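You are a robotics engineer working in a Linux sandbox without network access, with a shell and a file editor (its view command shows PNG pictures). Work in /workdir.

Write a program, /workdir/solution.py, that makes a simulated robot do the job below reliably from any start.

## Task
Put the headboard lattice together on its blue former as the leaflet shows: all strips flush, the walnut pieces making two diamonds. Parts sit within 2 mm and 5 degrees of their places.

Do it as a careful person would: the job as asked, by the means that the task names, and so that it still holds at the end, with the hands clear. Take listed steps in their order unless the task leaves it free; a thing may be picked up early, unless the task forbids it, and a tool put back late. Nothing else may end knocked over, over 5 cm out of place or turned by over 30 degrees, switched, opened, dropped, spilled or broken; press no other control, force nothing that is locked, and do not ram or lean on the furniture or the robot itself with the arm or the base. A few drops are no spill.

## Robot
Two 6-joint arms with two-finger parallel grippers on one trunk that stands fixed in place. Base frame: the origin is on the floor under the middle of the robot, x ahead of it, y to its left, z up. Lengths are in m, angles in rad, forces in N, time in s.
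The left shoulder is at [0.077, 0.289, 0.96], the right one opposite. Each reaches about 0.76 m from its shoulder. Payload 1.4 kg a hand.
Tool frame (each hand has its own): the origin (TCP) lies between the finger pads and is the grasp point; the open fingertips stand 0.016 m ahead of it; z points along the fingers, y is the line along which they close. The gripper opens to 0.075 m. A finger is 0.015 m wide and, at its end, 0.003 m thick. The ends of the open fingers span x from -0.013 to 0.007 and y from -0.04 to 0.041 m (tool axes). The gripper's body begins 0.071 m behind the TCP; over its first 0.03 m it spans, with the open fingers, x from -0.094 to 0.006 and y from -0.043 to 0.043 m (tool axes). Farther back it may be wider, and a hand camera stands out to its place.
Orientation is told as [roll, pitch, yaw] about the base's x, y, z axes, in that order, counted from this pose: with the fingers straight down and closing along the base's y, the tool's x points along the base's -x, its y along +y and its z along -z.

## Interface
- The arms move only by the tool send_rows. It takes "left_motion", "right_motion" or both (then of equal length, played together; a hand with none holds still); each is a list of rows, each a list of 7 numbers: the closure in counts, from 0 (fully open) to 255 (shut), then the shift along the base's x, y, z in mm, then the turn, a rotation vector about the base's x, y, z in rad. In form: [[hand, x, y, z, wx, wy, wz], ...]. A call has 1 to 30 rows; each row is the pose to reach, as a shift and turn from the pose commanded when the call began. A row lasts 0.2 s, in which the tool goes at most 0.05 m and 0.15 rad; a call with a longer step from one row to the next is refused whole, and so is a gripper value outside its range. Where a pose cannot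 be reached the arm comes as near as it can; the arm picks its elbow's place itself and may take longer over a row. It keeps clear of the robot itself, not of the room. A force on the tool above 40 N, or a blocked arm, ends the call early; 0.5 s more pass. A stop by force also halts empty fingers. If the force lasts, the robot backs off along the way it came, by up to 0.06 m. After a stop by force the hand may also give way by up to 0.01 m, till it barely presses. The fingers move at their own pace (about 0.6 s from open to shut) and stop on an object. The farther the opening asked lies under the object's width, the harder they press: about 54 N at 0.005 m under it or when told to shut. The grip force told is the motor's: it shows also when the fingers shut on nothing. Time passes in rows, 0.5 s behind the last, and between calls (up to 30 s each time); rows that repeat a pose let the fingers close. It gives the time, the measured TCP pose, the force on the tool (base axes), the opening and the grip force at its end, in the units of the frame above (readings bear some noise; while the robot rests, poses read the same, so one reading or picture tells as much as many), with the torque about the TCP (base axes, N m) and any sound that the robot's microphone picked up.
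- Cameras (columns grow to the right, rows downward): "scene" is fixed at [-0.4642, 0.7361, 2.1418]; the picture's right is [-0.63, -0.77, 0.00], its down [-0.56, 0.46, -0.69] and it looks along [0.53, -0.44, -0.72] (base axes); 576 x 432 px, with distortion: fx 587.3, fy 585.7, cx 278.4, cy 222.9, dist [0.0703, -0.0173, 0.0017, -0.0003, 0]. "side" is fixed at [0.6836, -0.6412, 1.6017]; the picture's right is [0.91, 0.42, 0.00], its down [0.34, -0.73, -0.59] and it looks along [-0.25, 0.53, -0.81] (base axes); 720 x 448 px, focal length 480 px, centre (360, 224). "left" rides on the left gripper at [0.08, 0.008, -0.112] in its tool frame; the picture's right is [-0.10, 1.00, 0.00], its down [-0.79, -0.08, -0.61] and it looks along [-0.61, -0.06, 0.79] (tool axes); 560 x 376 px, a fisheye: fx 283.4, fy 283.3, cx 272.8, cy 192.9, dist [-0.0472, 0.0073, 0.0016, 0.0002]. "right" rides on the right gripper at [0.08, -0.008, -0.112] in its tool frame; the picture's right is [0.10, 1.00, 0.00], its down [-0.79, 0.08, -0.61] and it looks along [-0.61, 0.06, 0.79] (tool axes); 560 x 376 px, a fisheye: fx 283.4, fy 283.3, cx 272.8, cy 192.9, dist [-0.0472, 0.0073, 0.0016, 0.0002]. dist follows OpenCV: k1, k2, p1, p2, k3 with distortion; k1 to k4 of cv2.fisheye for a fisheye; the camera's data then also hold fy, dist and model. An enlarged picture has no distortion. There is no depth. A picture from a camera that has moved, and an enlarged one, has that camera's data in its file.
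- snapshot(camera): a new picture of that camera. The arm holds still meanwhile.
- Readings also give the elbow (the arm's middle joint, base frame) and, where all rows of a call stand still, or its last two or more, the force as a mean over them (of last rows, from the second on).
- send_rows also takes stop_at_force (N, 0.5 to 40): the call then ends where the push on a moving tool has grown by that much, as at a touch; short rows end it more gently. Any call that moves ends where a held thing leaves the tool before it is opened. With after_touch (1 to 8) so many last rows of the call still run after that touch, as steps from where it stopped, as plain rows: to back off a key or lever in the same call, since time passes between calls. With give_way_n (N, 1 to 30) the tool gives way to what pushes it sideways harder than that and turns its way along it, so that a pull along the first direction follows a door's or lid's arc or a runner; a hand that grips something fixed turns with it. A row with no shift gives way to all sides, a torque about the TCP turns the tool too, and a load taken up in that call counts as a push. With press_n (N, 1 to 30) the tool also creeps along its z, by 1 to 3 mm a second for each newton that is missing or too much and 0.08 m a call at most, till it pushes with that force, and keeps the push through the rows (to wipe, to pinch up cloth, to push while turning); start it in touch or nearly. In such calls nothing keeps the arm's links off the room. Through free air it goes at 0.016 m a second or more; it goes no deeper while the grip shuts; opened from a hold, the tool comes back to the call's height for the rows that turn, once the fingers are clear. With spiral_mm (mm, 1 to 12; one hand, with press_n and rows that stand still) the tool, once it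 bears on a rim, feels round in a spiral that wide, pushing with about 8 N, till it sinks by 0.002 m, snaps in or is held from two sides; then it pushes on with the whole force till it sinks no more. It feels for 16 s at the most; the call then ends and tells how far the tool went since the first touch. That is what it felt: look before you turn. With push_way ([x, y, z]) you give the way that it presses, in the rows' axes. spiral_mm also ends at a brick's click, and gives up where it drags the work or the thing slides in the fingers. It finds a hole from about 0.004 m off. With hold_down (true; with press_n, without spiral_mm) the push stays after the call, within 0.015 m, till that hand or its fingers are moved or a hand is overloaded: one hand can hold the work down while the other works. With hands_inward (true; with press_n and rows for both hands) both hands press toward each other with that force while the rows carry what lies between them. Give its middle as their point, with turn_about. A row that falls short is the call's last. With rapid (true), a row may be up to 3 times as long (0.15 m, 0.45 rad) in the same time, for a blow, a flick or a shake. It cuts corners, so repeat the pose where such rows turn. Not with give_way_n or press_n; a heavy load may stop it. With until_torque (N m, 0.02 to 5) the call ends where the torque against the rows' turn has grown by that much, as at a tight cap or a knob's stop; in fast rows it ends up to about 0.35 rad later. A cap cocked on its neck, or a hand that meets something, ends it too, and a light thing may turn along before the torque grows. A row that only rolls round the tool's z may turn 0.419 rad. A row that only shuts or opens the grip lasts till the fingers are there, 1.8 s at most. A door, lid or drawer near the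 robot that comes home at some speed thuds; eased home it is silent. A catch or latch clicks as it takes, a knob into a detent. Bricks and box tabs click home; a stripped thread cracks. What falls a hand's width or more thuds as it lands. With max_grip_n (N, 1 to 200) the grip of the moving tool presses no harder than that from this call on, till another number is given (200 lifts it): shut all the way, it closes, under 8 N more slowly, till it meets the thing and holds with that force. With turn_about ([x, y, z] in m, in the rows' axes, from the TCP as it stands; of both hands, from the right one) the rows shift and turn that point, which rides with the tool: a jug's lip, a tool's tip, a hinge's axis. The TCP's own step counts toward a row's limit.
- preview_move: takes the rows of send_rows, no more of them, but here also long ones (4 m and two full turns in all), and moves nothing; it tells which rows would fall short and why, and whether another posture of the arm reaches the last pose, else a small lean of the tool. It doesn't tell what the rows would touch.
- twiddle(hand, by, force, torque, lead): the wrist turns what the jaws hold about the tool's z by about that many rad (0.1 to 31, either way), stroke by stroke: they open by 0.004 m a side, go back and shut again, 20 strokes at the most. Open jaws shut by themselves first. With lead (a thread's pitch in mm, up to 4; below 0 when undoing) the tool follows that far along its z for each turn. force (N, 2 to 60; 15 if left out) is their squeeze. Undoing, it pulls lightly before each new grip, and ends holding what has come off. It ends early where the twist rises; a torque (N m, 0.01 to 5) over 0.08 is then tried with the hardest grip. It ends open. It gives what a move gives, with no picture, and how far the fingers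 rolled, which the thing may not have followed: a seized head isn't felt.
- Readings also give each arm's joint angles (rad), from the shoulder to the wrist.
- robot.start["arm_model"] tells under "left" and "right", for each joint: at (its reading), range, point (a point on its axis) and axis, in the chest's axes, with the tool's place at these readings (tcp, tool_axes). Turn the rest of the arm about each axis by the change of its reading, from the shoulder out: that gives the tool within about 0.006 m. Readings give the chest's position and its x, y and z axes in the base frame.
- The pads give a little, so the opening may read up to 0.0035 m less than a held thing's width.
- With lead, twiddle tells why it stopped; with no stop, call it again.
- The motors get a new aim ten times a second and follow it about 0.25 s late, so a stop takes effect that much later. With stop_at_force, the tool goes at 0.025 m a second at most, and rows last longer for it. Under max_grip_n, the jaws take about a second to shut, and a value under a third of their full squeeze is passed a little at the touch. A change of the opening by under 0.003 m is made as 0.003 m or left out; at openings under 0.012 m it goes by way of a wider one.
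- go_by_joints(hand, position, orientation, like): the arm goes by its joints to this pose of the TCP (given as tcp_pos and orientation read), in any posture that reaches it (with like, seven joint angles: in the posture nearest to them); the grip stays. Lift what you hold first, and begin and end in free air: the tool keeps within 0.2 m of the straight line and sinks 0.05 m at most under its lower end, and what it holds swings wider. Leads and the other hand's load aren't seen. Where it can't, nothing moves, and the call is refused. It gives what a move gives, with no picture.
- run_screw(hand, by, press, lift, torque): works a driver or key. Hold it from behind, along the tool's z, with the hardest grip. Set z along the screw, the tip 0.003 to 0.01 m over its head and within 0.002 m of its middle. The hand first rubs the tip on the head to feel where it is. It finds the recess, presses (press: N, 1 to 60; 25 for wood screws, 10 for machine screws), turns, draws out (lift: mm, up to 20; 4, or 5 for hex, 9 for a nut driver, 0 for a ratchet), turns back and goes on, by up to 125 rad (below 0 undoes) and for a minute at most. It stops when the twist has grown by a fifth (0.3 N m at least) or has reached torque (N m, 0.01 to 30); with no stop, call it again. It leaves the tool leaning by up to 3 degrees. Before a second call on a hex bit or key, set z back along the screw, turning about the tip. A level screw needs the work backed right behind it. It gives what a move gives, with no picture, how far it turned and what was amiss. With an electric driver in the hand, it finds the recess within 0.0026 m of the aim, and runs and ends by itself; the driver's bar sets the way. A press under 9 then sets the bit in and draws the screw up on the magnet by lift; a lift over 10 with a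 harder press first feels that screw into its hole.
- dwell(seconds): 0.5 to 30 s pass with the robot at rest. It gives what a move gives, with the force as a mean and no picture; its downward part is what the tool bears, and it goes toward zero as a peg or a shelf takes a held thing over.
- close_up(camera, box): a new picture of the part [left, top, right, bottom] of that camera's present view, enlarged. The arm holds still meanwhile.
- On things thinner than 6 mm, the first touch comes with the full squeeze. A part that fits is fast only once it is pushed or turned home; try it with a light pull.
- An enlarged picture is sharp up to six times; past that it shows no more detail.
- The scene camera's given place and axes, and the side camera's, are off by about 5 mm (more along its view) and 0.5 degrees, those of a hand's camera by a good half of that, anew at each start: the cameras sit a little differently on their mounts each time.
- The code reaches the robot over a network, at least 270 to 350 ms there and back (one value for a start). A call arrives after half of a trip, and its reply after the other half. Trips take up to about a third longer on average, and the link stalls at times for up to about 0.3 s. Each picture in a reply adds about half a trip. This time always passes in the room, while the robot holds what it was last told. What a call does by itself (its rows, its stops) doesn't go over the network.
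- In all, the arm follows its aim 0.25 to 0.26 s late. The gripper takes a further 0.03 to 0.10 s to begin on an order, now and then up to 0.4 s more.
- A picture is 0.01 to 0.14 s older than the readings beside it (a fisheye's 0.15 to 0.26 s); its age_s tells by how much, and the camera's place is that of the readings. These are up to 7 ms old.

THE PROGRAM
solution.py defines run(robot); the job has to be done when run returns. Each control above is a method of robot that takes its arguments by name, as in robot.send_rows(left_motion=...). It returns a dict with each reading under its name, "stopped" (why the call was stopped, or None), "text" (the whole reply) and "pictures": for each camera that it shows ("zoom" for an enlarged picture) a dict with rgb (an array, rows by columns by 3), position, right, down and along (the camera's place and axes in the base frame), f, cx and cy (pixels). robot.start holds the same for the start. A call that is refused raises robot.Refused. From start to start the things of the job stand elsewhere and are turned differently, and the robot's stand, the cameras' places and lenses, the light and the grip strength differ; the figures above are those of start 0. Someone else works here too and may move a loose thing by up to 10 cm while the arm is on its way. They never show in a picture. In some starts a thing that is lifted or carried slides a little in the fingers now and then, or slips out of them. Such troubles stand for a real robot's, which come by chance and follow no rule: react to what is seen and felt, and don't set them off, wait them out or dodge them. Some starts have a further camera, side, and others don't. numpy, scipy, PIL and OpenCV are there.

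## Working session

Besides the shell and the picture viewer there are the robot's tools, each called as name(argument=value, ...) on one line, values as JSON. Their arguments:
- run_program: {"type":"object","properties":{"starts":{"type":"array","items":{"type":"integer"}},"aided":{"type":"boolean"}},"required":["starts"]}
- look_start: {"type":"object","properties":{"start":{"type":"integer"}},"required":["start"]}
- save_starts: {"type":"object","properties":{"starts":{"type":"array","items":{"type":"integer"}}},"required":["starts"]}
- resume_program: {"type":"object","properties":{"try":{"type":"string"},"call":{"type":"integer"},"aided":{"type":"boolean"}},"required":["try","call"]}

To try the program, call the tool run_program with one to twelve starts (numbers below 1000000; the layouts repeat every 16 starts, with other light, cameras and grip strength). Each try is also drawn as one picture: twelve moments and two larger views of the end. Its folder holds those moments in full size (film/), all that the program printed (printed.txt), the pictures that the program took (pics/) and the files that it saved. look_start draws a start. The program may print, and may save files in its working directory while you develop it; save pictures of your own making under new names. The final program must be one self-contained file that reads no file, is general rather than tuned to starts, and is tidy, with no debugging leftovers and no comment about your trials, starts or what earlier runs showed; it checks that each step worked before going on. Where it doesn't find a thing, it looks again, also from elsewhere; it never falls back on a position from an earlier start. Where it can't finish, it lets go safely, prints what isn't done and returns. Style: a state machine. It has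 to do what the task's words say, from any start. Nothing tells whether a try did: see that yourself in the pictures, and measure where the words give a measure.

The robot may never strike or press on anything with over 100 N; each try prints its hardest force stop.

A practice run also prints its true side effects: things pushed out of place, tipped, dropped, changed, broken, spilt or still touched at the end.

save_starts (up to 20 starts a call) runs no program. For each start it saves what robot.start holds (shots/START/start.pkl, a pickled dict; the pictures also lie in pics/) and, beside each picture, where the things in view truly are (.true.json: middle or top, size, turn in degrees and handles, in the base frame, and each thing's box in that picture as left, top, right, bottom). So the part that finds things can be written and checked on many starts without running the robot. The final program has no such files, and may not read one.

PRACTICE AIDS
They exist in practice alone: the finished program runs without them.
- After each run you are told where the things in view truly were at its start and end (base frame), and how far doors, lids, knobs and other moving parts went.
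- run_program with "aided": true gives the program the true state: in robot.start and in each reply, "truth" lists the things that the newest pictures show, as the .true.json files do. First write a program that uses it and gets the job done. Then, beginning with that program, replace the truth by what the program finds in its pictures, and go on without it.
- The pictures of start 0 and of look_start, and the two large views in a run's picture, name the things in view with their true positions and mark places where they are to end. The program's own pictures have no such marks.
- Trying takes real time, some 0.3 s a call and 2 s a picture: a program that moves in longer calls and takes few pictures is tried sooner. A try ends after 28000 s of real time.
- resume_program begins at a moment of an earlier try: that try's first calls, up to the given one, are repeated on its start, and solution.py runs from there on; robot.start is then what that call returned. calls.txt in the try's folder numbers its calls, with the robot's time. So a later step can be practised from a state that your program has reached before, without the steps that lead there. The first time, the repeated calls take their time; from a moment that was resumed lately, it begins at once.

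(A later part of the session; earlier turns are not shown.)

View /workdir/v/a.png

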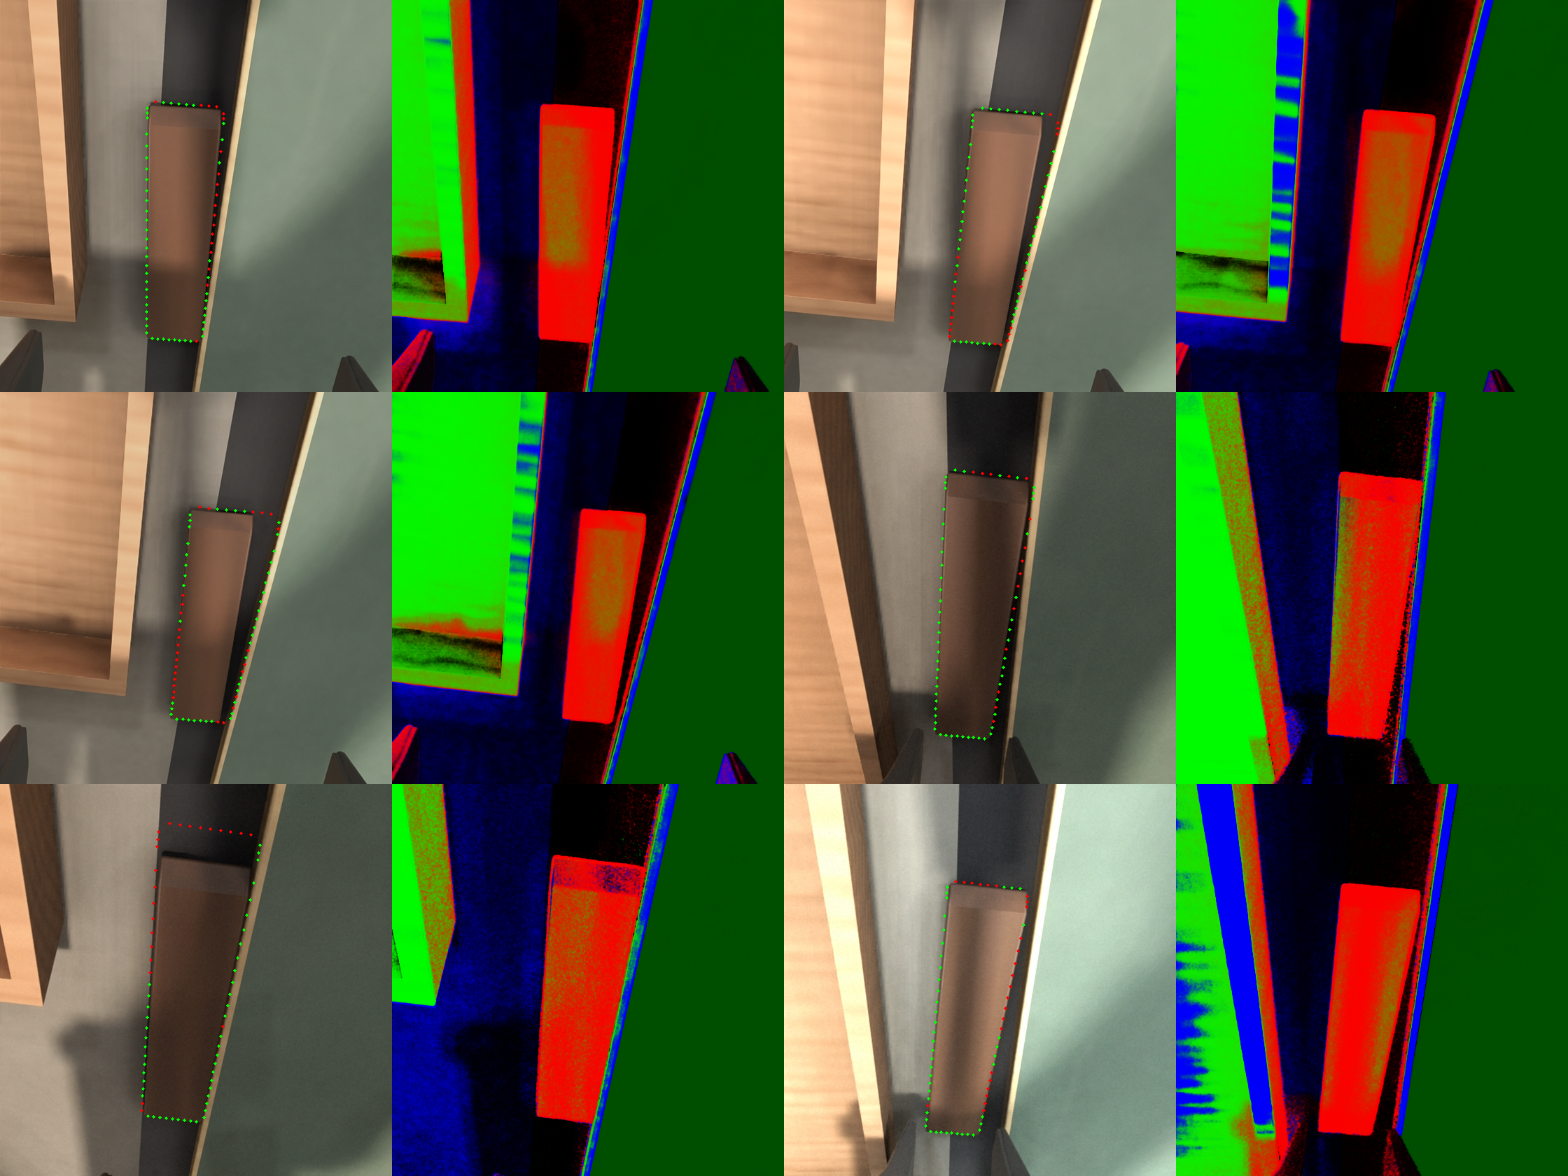

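```bash
cd /workdir && ls && wc -l src/*.py && cat src/i_job.py
```

```text
__pycache__
build.sh
dev
ed.py
lay.py
lay2.py
mk_final.sh
mont.py
pics
runs
shots
solution.py
src
src_v1
src_v2
src_v3
src_v4
src_v5
src_v6
start0
t1.py
t10.py
t11.py
t12.py
t13.py
t14.py
t15.py
t16.py
t17.py
t18.py
t19.py
t2.py
t20.py
t21.py
t22.py
t23.py
t24.py
t25.py
t26.py
t27.py
t28.py
t29.py
t3.py
t30.py
t31.py
t32.py
t33.py
t34.py
t35.py
t36.py
t37.py
t38.py
t39.py
t4.py
t40.py
t41.py
t42.py
t43.py
t44.py
t45.py
t46.py
t47.py
t5.py
t6.py
t7.py
t8.py
t9.py
tones.pkl
v
   112 src/a_geom.py
   141 src/b_shapes.py
   314 src/c_vision.py
   253 src/d_arm.py
    62 src/e_cal.py
   255 src/f_scene.py
   193 src/g_seat.py
   303 src/h_plan.py
   468 src/i_job.py
  2101 total


# ---------------------------------------------------------------- the job

PLATE_HEIGHT = 0.763                      # a first guess; the pictures settle it
FORMER_DOUBT = (0.03, 0.03, 0.03, 0.1, 0.1, 0.1)
FLUSH, PRESSED_FLUSH = 1.2, 1.8           # mm that a part may seem to stand proud, before and after pressing it
FINGER_ROOM = 8 * MM                      # between the board's edge and a part that lies beside it
PATIENCE = 12                             # troubles in a row before giving up
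# Points of the board to look at (from the former's middle), and the way to look across them, in degrees:
# all round the former first, then wherever a part may have got to.
VIEWS = ((-0.12, -0.31, 90), (0.06, -0.3, 90), (-0.17, 0, 0), (-0.05, 0.29, 90),
         (-0.05, 0.38, 90), (-0.05, 0.22, 90), (-0.2, -0.15, 0), (-0.05, -0.22, 90), (0, -0.4, 90), (0, 0, 0), (-0.2, 0.15, 0),
         (-0.15, -0.33, 0), (0.05, -0.33, 0), (0.1, 0.3, 45), (-0.15, 0.33, 135), (0, -0.5, 90), (0, 0.48, 90), (0.15, 0, 0))
CLEAR_RAY = np.array([0, -0.38, 1])       # through the middle of what a camera sees beyond the fingertips


class State(enum.Enum):
    CALIBRATE = "learn the arms' errors from the former"
    CHOOSE = "choose the next part and place"
    SURVEY = "find the loose parts"
    SLIDE = "slide a part clear of the board's edge"
    RAKE = "rake a far part nearer"
    PICK = "pick a part up"
    ROUTE = "find a way on for the held part"
    HAND_OVER = "hand the part over, to turn it upright"
    LAY_DOWN = "lay the part down, to take it anew"
    SEAT = "guide the part into its place"
    CHECK = "see whether the part sits flush"
    INSPECT = "look the lattice over"
    PRESS = "press a part down"
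    DRAW_NEAR = "draw the former nearer"
    PUSH_BACK = "push the former back to its place"
    RECOVER = "get clear after a trouble"
    FINISH = "let go and clear the hands"
    END = "end"


class Job:
    """The state machine: each state is a method that returns the next state."""

    def __init__(self, robot):
        readings = dict(robot.start)
        self.robot = robot
        self.left, self.right = self.arms = [Arm(robot, readings, side) for side in ("left", "right")]
        self.scene = Scene(level((0.5, 0, PLATE_HEIGHT)))
        self.calibrated = self.reviewed = False
        self.arm, self.place = self.right, PLACES[0]           # what is being worked with and on
        self.part = self.grasp = self.load = self.where = None
        self.lost = None                                       # where a part was last, that has to be found again
        self.unchecked = []                                    # filled places that have yet to be seen flush
        self.doubtful = set()                                  # and those that never were
        self.shunned = []                                      # poses of the hand from which a part was not got
        self.tries = collections.Counter()

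    def run(self, state=State.CALIBRATE):
        while state is not State.END:
            try:
                state = getattr(self, state.name.lower())()
            except (Trouble, self.robot.Refused) as trouble:
                print(f"Could not {state.value}: {trouble}")
                progress = len(self.scene.filled)
                self.tries[progress] += 1
                state = (State.END if state is State.FINISH else
                         State.RECOVER if self.tries[progress] <= PATIENCE else State.FINISH)
        for place in [*self.scene.empty(), *self.doubtful.union(self.unchecked)]:
            print(f"Not done: {place.name}")

    # ---- helpers

    @property
    def clear_height(self):
        return self.scene.former[2, 3] + CARRYING_HEIGHT + 10 * MM

    def planner(self):
        return Planner(self.arms, self.scene, self.shunned)

    def park(self, arm):
        goal = hand_pose(arm.base * (1, 1, 0) + (0.2, arm.sign * 0.17, PLATE_HEIGHT + 0.19), arm.sign * 30 * DEG)
        if np.linalg.norm(gap(arm.pose, goal)[:3]) > 0.04:
            arm.travel(goal, self.clear_height)

    def use(self, arm):
        self.park(other_arm(self.arms, arm))
        self.arm = arm
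        return arm

    def look_at(self, point, across, distance, slant=5, detail=None):
        """A picture from above a point, looking along a heading or against it, with the narrowed fingers out of the way."""
        options = []
        for arm, back, turn, lean, nearer in itertools.product(self.arms, (0, 180), (0, -25, 25, -50, 50), (5, -10, 20, 35), (0, 0.06, 0.12)):
            target = point + unit(arm.base - point) * (1, 1, 0) * nearer
            pose = arm.sighting_pose(target, distance, (across + back + turn) * DEG, lean * DEG, ray=CLEAR_RAY)
            options.append((abs(turn) / 100 + abs(lean - slant) / 80 + 8 * nearer + 0.15 * (arm is not self.arm)
                            + max(0, -0.05 - arm.sign * pose[1, 3]) * 5 + max(0.3, arm.strain(pose)), arm, pose))
        options.sort(key=lambda option: option[0])
        arm, pose = next((option[1:] for option in options if posture_cost(*option[1:]) < HOPELESS), (None, None))
        if arm is None:
            raise Trouble("no hand gets there to look")
        self.use(arm).opening = 13 * MM
        arm.travel(pose, self.clear_height)
        return arm.look(detail)

    def vet(self, picture):
        """Ticks off the parts that a picture shows flush; tells how high the first one's ends stand, and if it is there."""
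        scene, places = self.scene, self.unchecked
        former = scene.see_former(picture)
        heights = [scene.see_place(picture, former, place, 0.9 if i else 2) for i, place in enumerate(places)]
        self.unchecked = [place for place, ends in zip(places, heights) if ends is None or
                          max(ends.mean(), 0.77 * ends.max()) > (PRESSED_FLUSH if self.tries[State.PRESS, place] else FLUSH)]
        return heights[0], scene.occupied(picture, former, places[0])

    def take(self, arm, kind, grasp, locate, lying=False):
        """Comes down on a part, whose pose locate() tells from a fresh look, and shuts the fingers on it.

        Beside a lying part the fingertips go on down until they bear on what it lies on.
        """
        pose = locate()
        for opening in (grasp.opening, (grasp.opening + grasp.width) / 2 + MM):
            arm.settle(grasp.before(pose, 0.02), 2 * MM, tries=2)
            if opening < arm.opening:
                arm.grip(opening)
            pose = locate()
            goal = pose @ grasp.approach
            arm.glide(goal, 5 * MM)
            arm.settle(goal, 1.8 * MM, tries=1)
            if lying or gap(goal, arm.pose)[:3] @ pose[:3, :3] @ grasp.back < 4.5 * MM and apart(arm.pose, goal) < 8 * MM:
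                break
        else:
            raise Trouble(f"the fingers do not get down beside the {kind.name}")
        if lying:
            arm.glide(shift(-Z * 7 * MM) @ goal, 3 * MM)
            goal[2, 3] = arm.pose[2, 3]
        else:
            arm.settle(goal, 1.8 * MM, tries=1)
        miss = inv(goal) @ arm.pose
        arm.grip(0)
        load = Load(arm, kind, grasp.hold @ shift(miss[:3, 3] * (1, 0, 1)) @ turn_about(Y * rotvec(miss[:3, :3])), grasp.width)
        load.check()
        return load

    def locate(self, part, hand=None, others=()):
        """Finds a part anew from where the arm stands, and makes sure that a pose of the hand at it still suits."""
        before, pose = part.pose, self.scene.see_part(self.arm, part.kind, part.pose, others)
        if pose is None:
            raise Trouble(f"the {part.kind.name} is not where it was")
        part.pose = pose
        if hand is not None and (face_toward(before[2]) != face_toward(pose[2]) or self.arm.strain(pose @ hand) == np.inf):
            self.scene.note(Part(part.kind, pose))
            self.lost = None
            raise Trouble(f"the {part.kind.name} lies otherwise than it seemed")
        return pose

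    def stand_over(self):
        """Takes the open hand over the part that is to be nudged, and tells the pose at which the stroke begins."""
        _, arm, hand, _ = self.where
        self.lost, self.use(arm).opening = self.part.pose, WIDE
        arm.travel(shift(Z * 0.04) @ levelled(self.part.pose) @ hand, self.clear_height)
        return levelled(self.locate(self.part)) @ hand

    def stroke(self, start, force, way):
        """Nudges the part along a way with the shut fingers."""
        self.arm.grip(0)
        self.arm.settle(shift(Z * 0.02) @ start, 2 * MM)
        push(self.arm, start, force, way)
        self.arm.rise(0.035)
        self.lost = self.part.pose = shift(way * 0.6) @ self.part.pose

    # ---- states

    def calibrate(self):
        calibration = None
        for arm in (self.right, self.left):
            picture, fit = self.find_former(self.use(arm))
            calibration = calibration or Calibration(self.arms, level((*fit.pose[:2, 3], PLATE_HEIGHT), yaw_of(fit.pose)))
            calibration.add(arm, picture, fit)
            for turn, lean, roll, distance in ((45, 0, 0, 0.35), (50, 20, -20, 0.3), (0, 0, 15, 0.37), (0, 25, 0, 0.3),
                                               (-55, 0, 0, 0.35), (-30, 15, 20, 0.32)):
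                target = calibration.former[:3, 3]
                poses = (arm.sighting_pose(target + unit(arm.base - target) * (1, 1, 0) * back, distance,
                                           arm.bearing(target) + arm.sign * turn * DEG,
                                           (lean + more) * DEG, arm.sign * roll * DEG)
                         for back, more in ((0, 0), (0.03, 5), (0.06, 10), (0.1, 10), (0.14, 15)))
                pose = next((pose for pose in poses if arm.strain(pose) < 0.7), None)
                if pose is not None:
                    arm.travel(pose, self.clear_height)
                    picture = arm.look()
                    fit = Fit(picture, [(FORMER, np.eye(4))], calibration.former, FORMER_DOUBT, radius=30)
                    if fit.quality > 0.5 and fit.count > 60:
                        calibration.add(arm, picture, fit)
        self.scene, self.calibrated = Scene(calibration.former), True
        return State.CHOOSE

    def find_former(self, arm):
        for x, y, yaw in ((0.38, 0.1, -10), (0.34, 0.03, -35), (0.36, 0.25, 0), (0.3, 0.15, -15)):
            place = (x, arm.sign * y, PLATE_HEIGHT + 0.22)
            arm.travel(hand_pose(place, arm.sign * yaw * DEG, 12 * DEG), self.clear_height)
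            picture = arm.look()
            guess = spot_former(picture, PLATE_HEIGHT)
            if guess is not None:
                arm.cast_of_light = arm.cast_of_light + colour_cast(picture, guess)
                picture = arm.look()
                fit = Fit(picture, [(FORMER, np.eye(4))], guess, FORMER_DOUBT, radius=45)
                if fit.quality > 0.5 and fit.count > 60:
                    return picture, fit
        raise Trouble("the former is not to be seen")

    def choose(self):
        scene, empty = self.scene, self.scene.empty()
        if self.unchecked:
            return State.INSPECT
        if not empty:
            if (inv(scene.former) @ scene.home)[0, 3] > 0.02 and self.tries[State.PUSH_BACK] < 3:
                return State.PUSH_BACK
            if self.reviewed:
                return State.FINISH
            self.unchecked, self.doubtful, self.reviewed = list(scene.filled), set(), True
            return State.INSPECT
        places = [place for place in empty if place.step == empty[0].step]
        parts = scene.supply(places[0].kind)
        if not parts or self.lost is not None:
            return State.SURVEY
        planner = self.planner()
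        cost, self.part, self.place, arm, self.grasp = planner.choice(
            [part for part in parts if scene.on_former(part.pose)] or parts, places)
        if scene.filled and self.tries[State.DRAW_NEAR] < 5 and (cost > 1.5 or places[0].kind is not LONG):
            self.where = planner.nearer((17 if cost < HOPELESS else 12) * MM)
            if self.where is not None:
                return State.DRAW_NEAR
        if cost == HOPELESS:
            self.part = min(parts, key=lambda part: part.pose[0, 3])
            self.where = planner.nudging(self.part, planner.rakes)
            if self.where and self.tries[State.RAKE, len(scene.filled)] < 4 and not scene.on_former(self.part.pose):
                return State.RAKE
            scene.loose = [part for part in scene.loose if part not in parts]
            raise Trouble(f"no {places[0].kind.name} can be brought to its place")
        if not self.part.gauged and planner.edge_room(self.part.kind, self.part.pose, self.grasp) < 14 * MM:
            self.where = planner.nudging(self.part, planner.slides)
            if self.where:
                return State.SLIDE
        self.use(arm)
        return State.PICK

    def survey(self):
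        scene, needed, lost = self.scene, self.scene.empty()[0].kind, self.lost
        turn = 37 * self.tries[State.SURVEY]
        aside = rot(Z * turn * DEG) @ X * 0.03 * bool(turn)
        views = [(scene.home[:3, 3] + (x, y, -PLATE) + aside, across) for x, y, across in VIEWS]
        if lost is not None:
            point = np.r_[lost[:2, 3], views[0][0][2]]
            views.sort(key=lambda view: np.linalg.norm(view[0] - point))
            views.insert(0, (point, yaw_of(lost) / DEG + 90))
        for point, across in views:
            picture, kinds = self.look_at(point, across, 0.36), {*scene.missing(), needed}
            if self.tries[State.PICK] and np.linalg.norm(point - scene.former[:3, 3]) < 0.26:
                scene.see_on_top(picture, kinds)
            scene.see_loose(picture, point, kinds)
            if not scene.missing():
                break
        self.lost = None
        self.tries[State.SURVEY] += 1
        if not scene.supply(needed):
            raise Trouble(f"no {needed.name} is to be seen")
        return State.CHOOSE

    def slide(self):
        board, part = self.scene.board, self.part
        self.scene.loose.remove(part)
        for force in (0.5, 2, 4, None):
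            start = self.stand_over()
            top = part.pose[:3, 3] + Z * part.kind.width / 2
            board.align(self.arm.look(part.corners), top)
            lack = HEIGHT / 2 * MM + FINGER_ROOM - board.beyond(top)
            if lack < 3 * MM or not (force and part.lying):
                break
            self.stroke(start, force, board.outward(top) * (lack + 5 * MM))
        part.gauged, self.lost = True, None
        self.scene.loose.append(part)
        return State.CHOOSE

    def rake(self):
        self.tries[State.RAKE, len(self.scene.filled)] += 1
        self.scene.loose.remove(self.part)
        self.stroke(self.stand_over(), 0, self.where[-1])
        return State.CHOOSE

    def pick(self):
        arm, part, grasp = self.arm, self.part, self.grasp
        self.tries[State.PICK] += 1
        self.scene.loose.remove(part)
        self.lost, arm.opening = part.pose, grasp.opening
        self.shunned.append(part.pose @ grasp.approach)
        arm.travel(grasp.before(part.pose, 0.035), self.clear_height)
        self.load = self.take(arm, part.kind, grasp, lambda: self.locate(part, grasp.approach), part.lying)
        arm.rise(0.04)
        self.load.check()
        self.shunned.pop()
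        self.lost = None
        return State.ROUTE

    def route(self):
        load = self.load
        self.tries[load] += 1
        if self.tries[load] <= 3:
            self.scene.see_hold(load.arm.look(), load)
            cost, state, self.where = self.planner().routing(load, self.place)
            if cost < HOPELESS:
                return state
        self.where = self.planner().setting_aside(load)
        self.tries[len(self.scene.filled)] += 1
        return State.LAY_DOWN

    def hand_over(self):
        load, (pose, grasp) = self.load, self.where
        giver, taker = load.arm, other_arm(self.arms, load.arm)
        giver.travel(pose @ load.hold, pose[2, 3] - 0.02)
        load.check()
        taker.opening = grasp.opening
        taker.travel(grasp.before(load.pose, 0.04), pose[2, 3])
        self.arm, part, others = taker, Part(load.kind, load.pose), [(hand_shape(load.width), giver.pose)]
        self.load = self.take(taker, load.kind, grasp, lambda: self.locate(part, others=others))
        giver.grip(load.width + 16 * MM)
        giver.glide(giver.pose @ shift(-Z * 0.04), 8 * MM)
        self.use(taker)
        self.load.check()
        return State.ROUTE

    def lay_down(self):
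        scene, load, arm = self.scene, self.load, self.load.arm
        arm.travel(shift(Z * 0.02) @ scene.former @ self.where @ load.hold, self.clear_height)
        load.check()
        pose = scene.former @ self.where
        if scene.on_former(pose):
            pose = scene.see_former(arm.look(), [load.body]) @ self.where
        arm.settle(shift(Z * 10 * MM) @ pose @ load.hold, 2 * MM, 3 * MM, 2)
        arm.glide(shift(-Z * 3 * MM) @ pose @ load.hold, 2 * MM)
        scene.note(Part(load.kind, load.pose))
        self.load = None
        arm.let_go(load.width, arm.pose)
        return State.CHOOSE

    def seat(self):
        scene, load, at = self.scene, self.load, self.scene.former @ self.where
        inward = inv(at)[:3, :3] @ (load.arm.base - at[:3, 3])
        signs = np.where((load.hold[0, 3] if load.kind is LONG else inward[0], inward[1]) > np.zeros(2), 1, -1)
        signs *= ((1, 1), (1, -1), (-1, 1), (-1, -1))[self.tries[self.place] % 4]
        self.tries[self.place] += 1
        seating = Seating(scene, load, self.where, signs)
        self.unchecked = list(scene.filled)
        {LONG: seating.long_strip, SHORT: seating.short_strip, DIAGONAL: seating.diagonal}[load.kind]()
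        seating.push_home()
        scene.fill(self.place)
        self.load, self.unchecked, self.reviewed = None, [self.place] + self.unchecked * (self.tries[self.place] > 1), False
        return State.CHECK

    def check(self):
        self.arm.grip(WIDE)
        self.vet(self.arm.look(self.scene.corners(self.unchecked[0])))
        return State.CHOOSE

    def inspect(self):
        scene, place = self.scene, self.unchecked[0]
        at, sights = scene.former @ place.pose, []
        for turn in (90, 45, 135):
            picture = self.look_at(at[:3, 3], yaw_of(at) / DEG + turn, 0.2 + place.kind.length / 4, 22, scene.corners(place))
            sights.append(self.vet(picture))
            if place not in self.unchecked:
                return State.CHOOSE
        there = sum(there for _, there in sights) > 1
        self.tries[State.PRESS, place] += 1
        presses = self.tries[State.PRESS, place]
        if there and presses % 3:
            slope = sum(ends[0] - ends[1] for ends, _ in sights if ends is not None) or (-1) ** presses
            self.where = apply(place.pose, (0.35 * place.kind.length * np.sign(slope), 0, HEIGHT / 2 * MM))
            return State.PRESS
        self.unchecked.remove(place)
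        if there and (presses > 3 or place.kind is not scene.filled[-1].kind):
            self.doubtful.add(place)
            return State.CHOOSE
        scene.filled.remove(place)
        if there:
            scene.note(Part(place.kind, at))
        else:
            self.lost = at
        raise Trouble(f"{place.name} is not in its place")

    def press(self):
        scene = self.scene
        point = apply(scene.former, self.where)
        cost, arm, pose = cheapest((posture_cost(arm, pose) + abs(lean) / 100, arm, pose) for arm in self.arms for lean in range(-10, 35, 5)
                                   for pose in [hand_pose(point, arm.bearing(point), lean * DEG)])
        if cost == HOPELESS:
            raise Trouble("it is out of reach")
        self.use(arm).opening = 0
        arm.travel(shift(Z * 0.04) @ pose, self.clear_height)
        pose[:3, 3] = apply(scene.see_former(arm.look()), self.where)
        arm.settle(shift(Z * 0.022) @ pose, 1.5 * MM)
        push(arm, pose, 6)
        arm.rise(0.025)
        return State.CHECK

    def draw_near(self):
        scene, goal = self.scene, self.where
        self.tries[State.DRAW_NEAR] += 1
        cost, *choice = self.planner().handle(goal)
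        if cost == HOPELESS:
            raise Trouble("there is nothing to hold it by")
        place, arm, grasp = choice
        self.use(arm).opening = opening_for(grasp.width)
        arm.travel(grasp.before(scene.former @ place.pose, 0.035), self.clear_height)
        self.unchecked = [place]
        load = self.take(arm, place.kind, grasp, lambda: scene.see_former(arm.look()) @ place.pose)
        start = arm.pose
        drag(arm, goal @ inv(scene.former) @ start, scene.former[:3, 3] - start[:3, 3], 11.5)
        scene.slid(gap(scene.former, arm.pose @ inv(start) @ scene.former)[:3] * (1, 1, 0))
        arm.let_go(load.width, arm.pose)
        return State.CHECK

    def push_back(self):
        scene = self.scene
        self.tries[State.PUSH_BACK] += 1
        distance = (inv(scene.former) @ scene.home)[0, 3]
        cost, arm, hand = self.planner().backing(distance + 0.02)
        if cost == HOPELESS:
            raise Trouble("no hand gets there")
        self.use(arm).opening = WIDE
        arm.travel(shift(Z * 0.05) @ scene.former @ hand, self.clear_height)
        arm.settle(scene.see_former(arm.look()) @ hand, 3 * MM, tries=2)
        start, way = arm.pose, scene.former[:3, 0]
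        drag(arm, shift(way * (distance + 0.018)) @ start, np.zeros(3), 16)
        scene.slid(way * max(0, gap(start, arm.pose)[:3] @ way - 0.012))
        arm.glide(shift(-way * 0.015) @ arm.pose, 5 * MM)
        arm.rise(0.06)
        scene.see_former(arm.look())
        return State.CHOOSE

    def recover(self):
        if self.load and not self.load.held:
            self.lost, self.load = self.load.pose, None
        for arm in self.arms:
            if not (self.load and self.load.arm is arm):
                if arm.opening == 0:
                    arm.grip(opening_for(arm.reading("gripper_width")))
                if np.linalg.norm(gap(self.left.pose, self.right.pose)[:3]) < 0.15:
                    arm.glide(arm.pose @ shift(-Z * 0.04), 6 * MM)
                elif arm.pose[2, 3] < self.clear_height - 0.02:
                    arm.rise(0.04)
        if self.load:
            arm = self.use(self.load.arm)
            arm.rise(self.clear_height - 0.02 - arm.pose[2, 3])
        return State.ROUTE if self.load else State.CHOOSE if self.calibrated else State.CALIBRATE

    def finish(self):
        load = self.load
        if load and load.held:
            with contextlib.suppress(Trouble):
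                self.where = self.planner().setting_aside(load)
                self.lay_down()
            if self.load and load.held:
                load.arm.sink()
                load.arm.let_go(load.width, load.arm.pose)
        for arm in self.arms:
            self.park(arm)
        return State.END


def run(robot):
    Job(robot).run()
```

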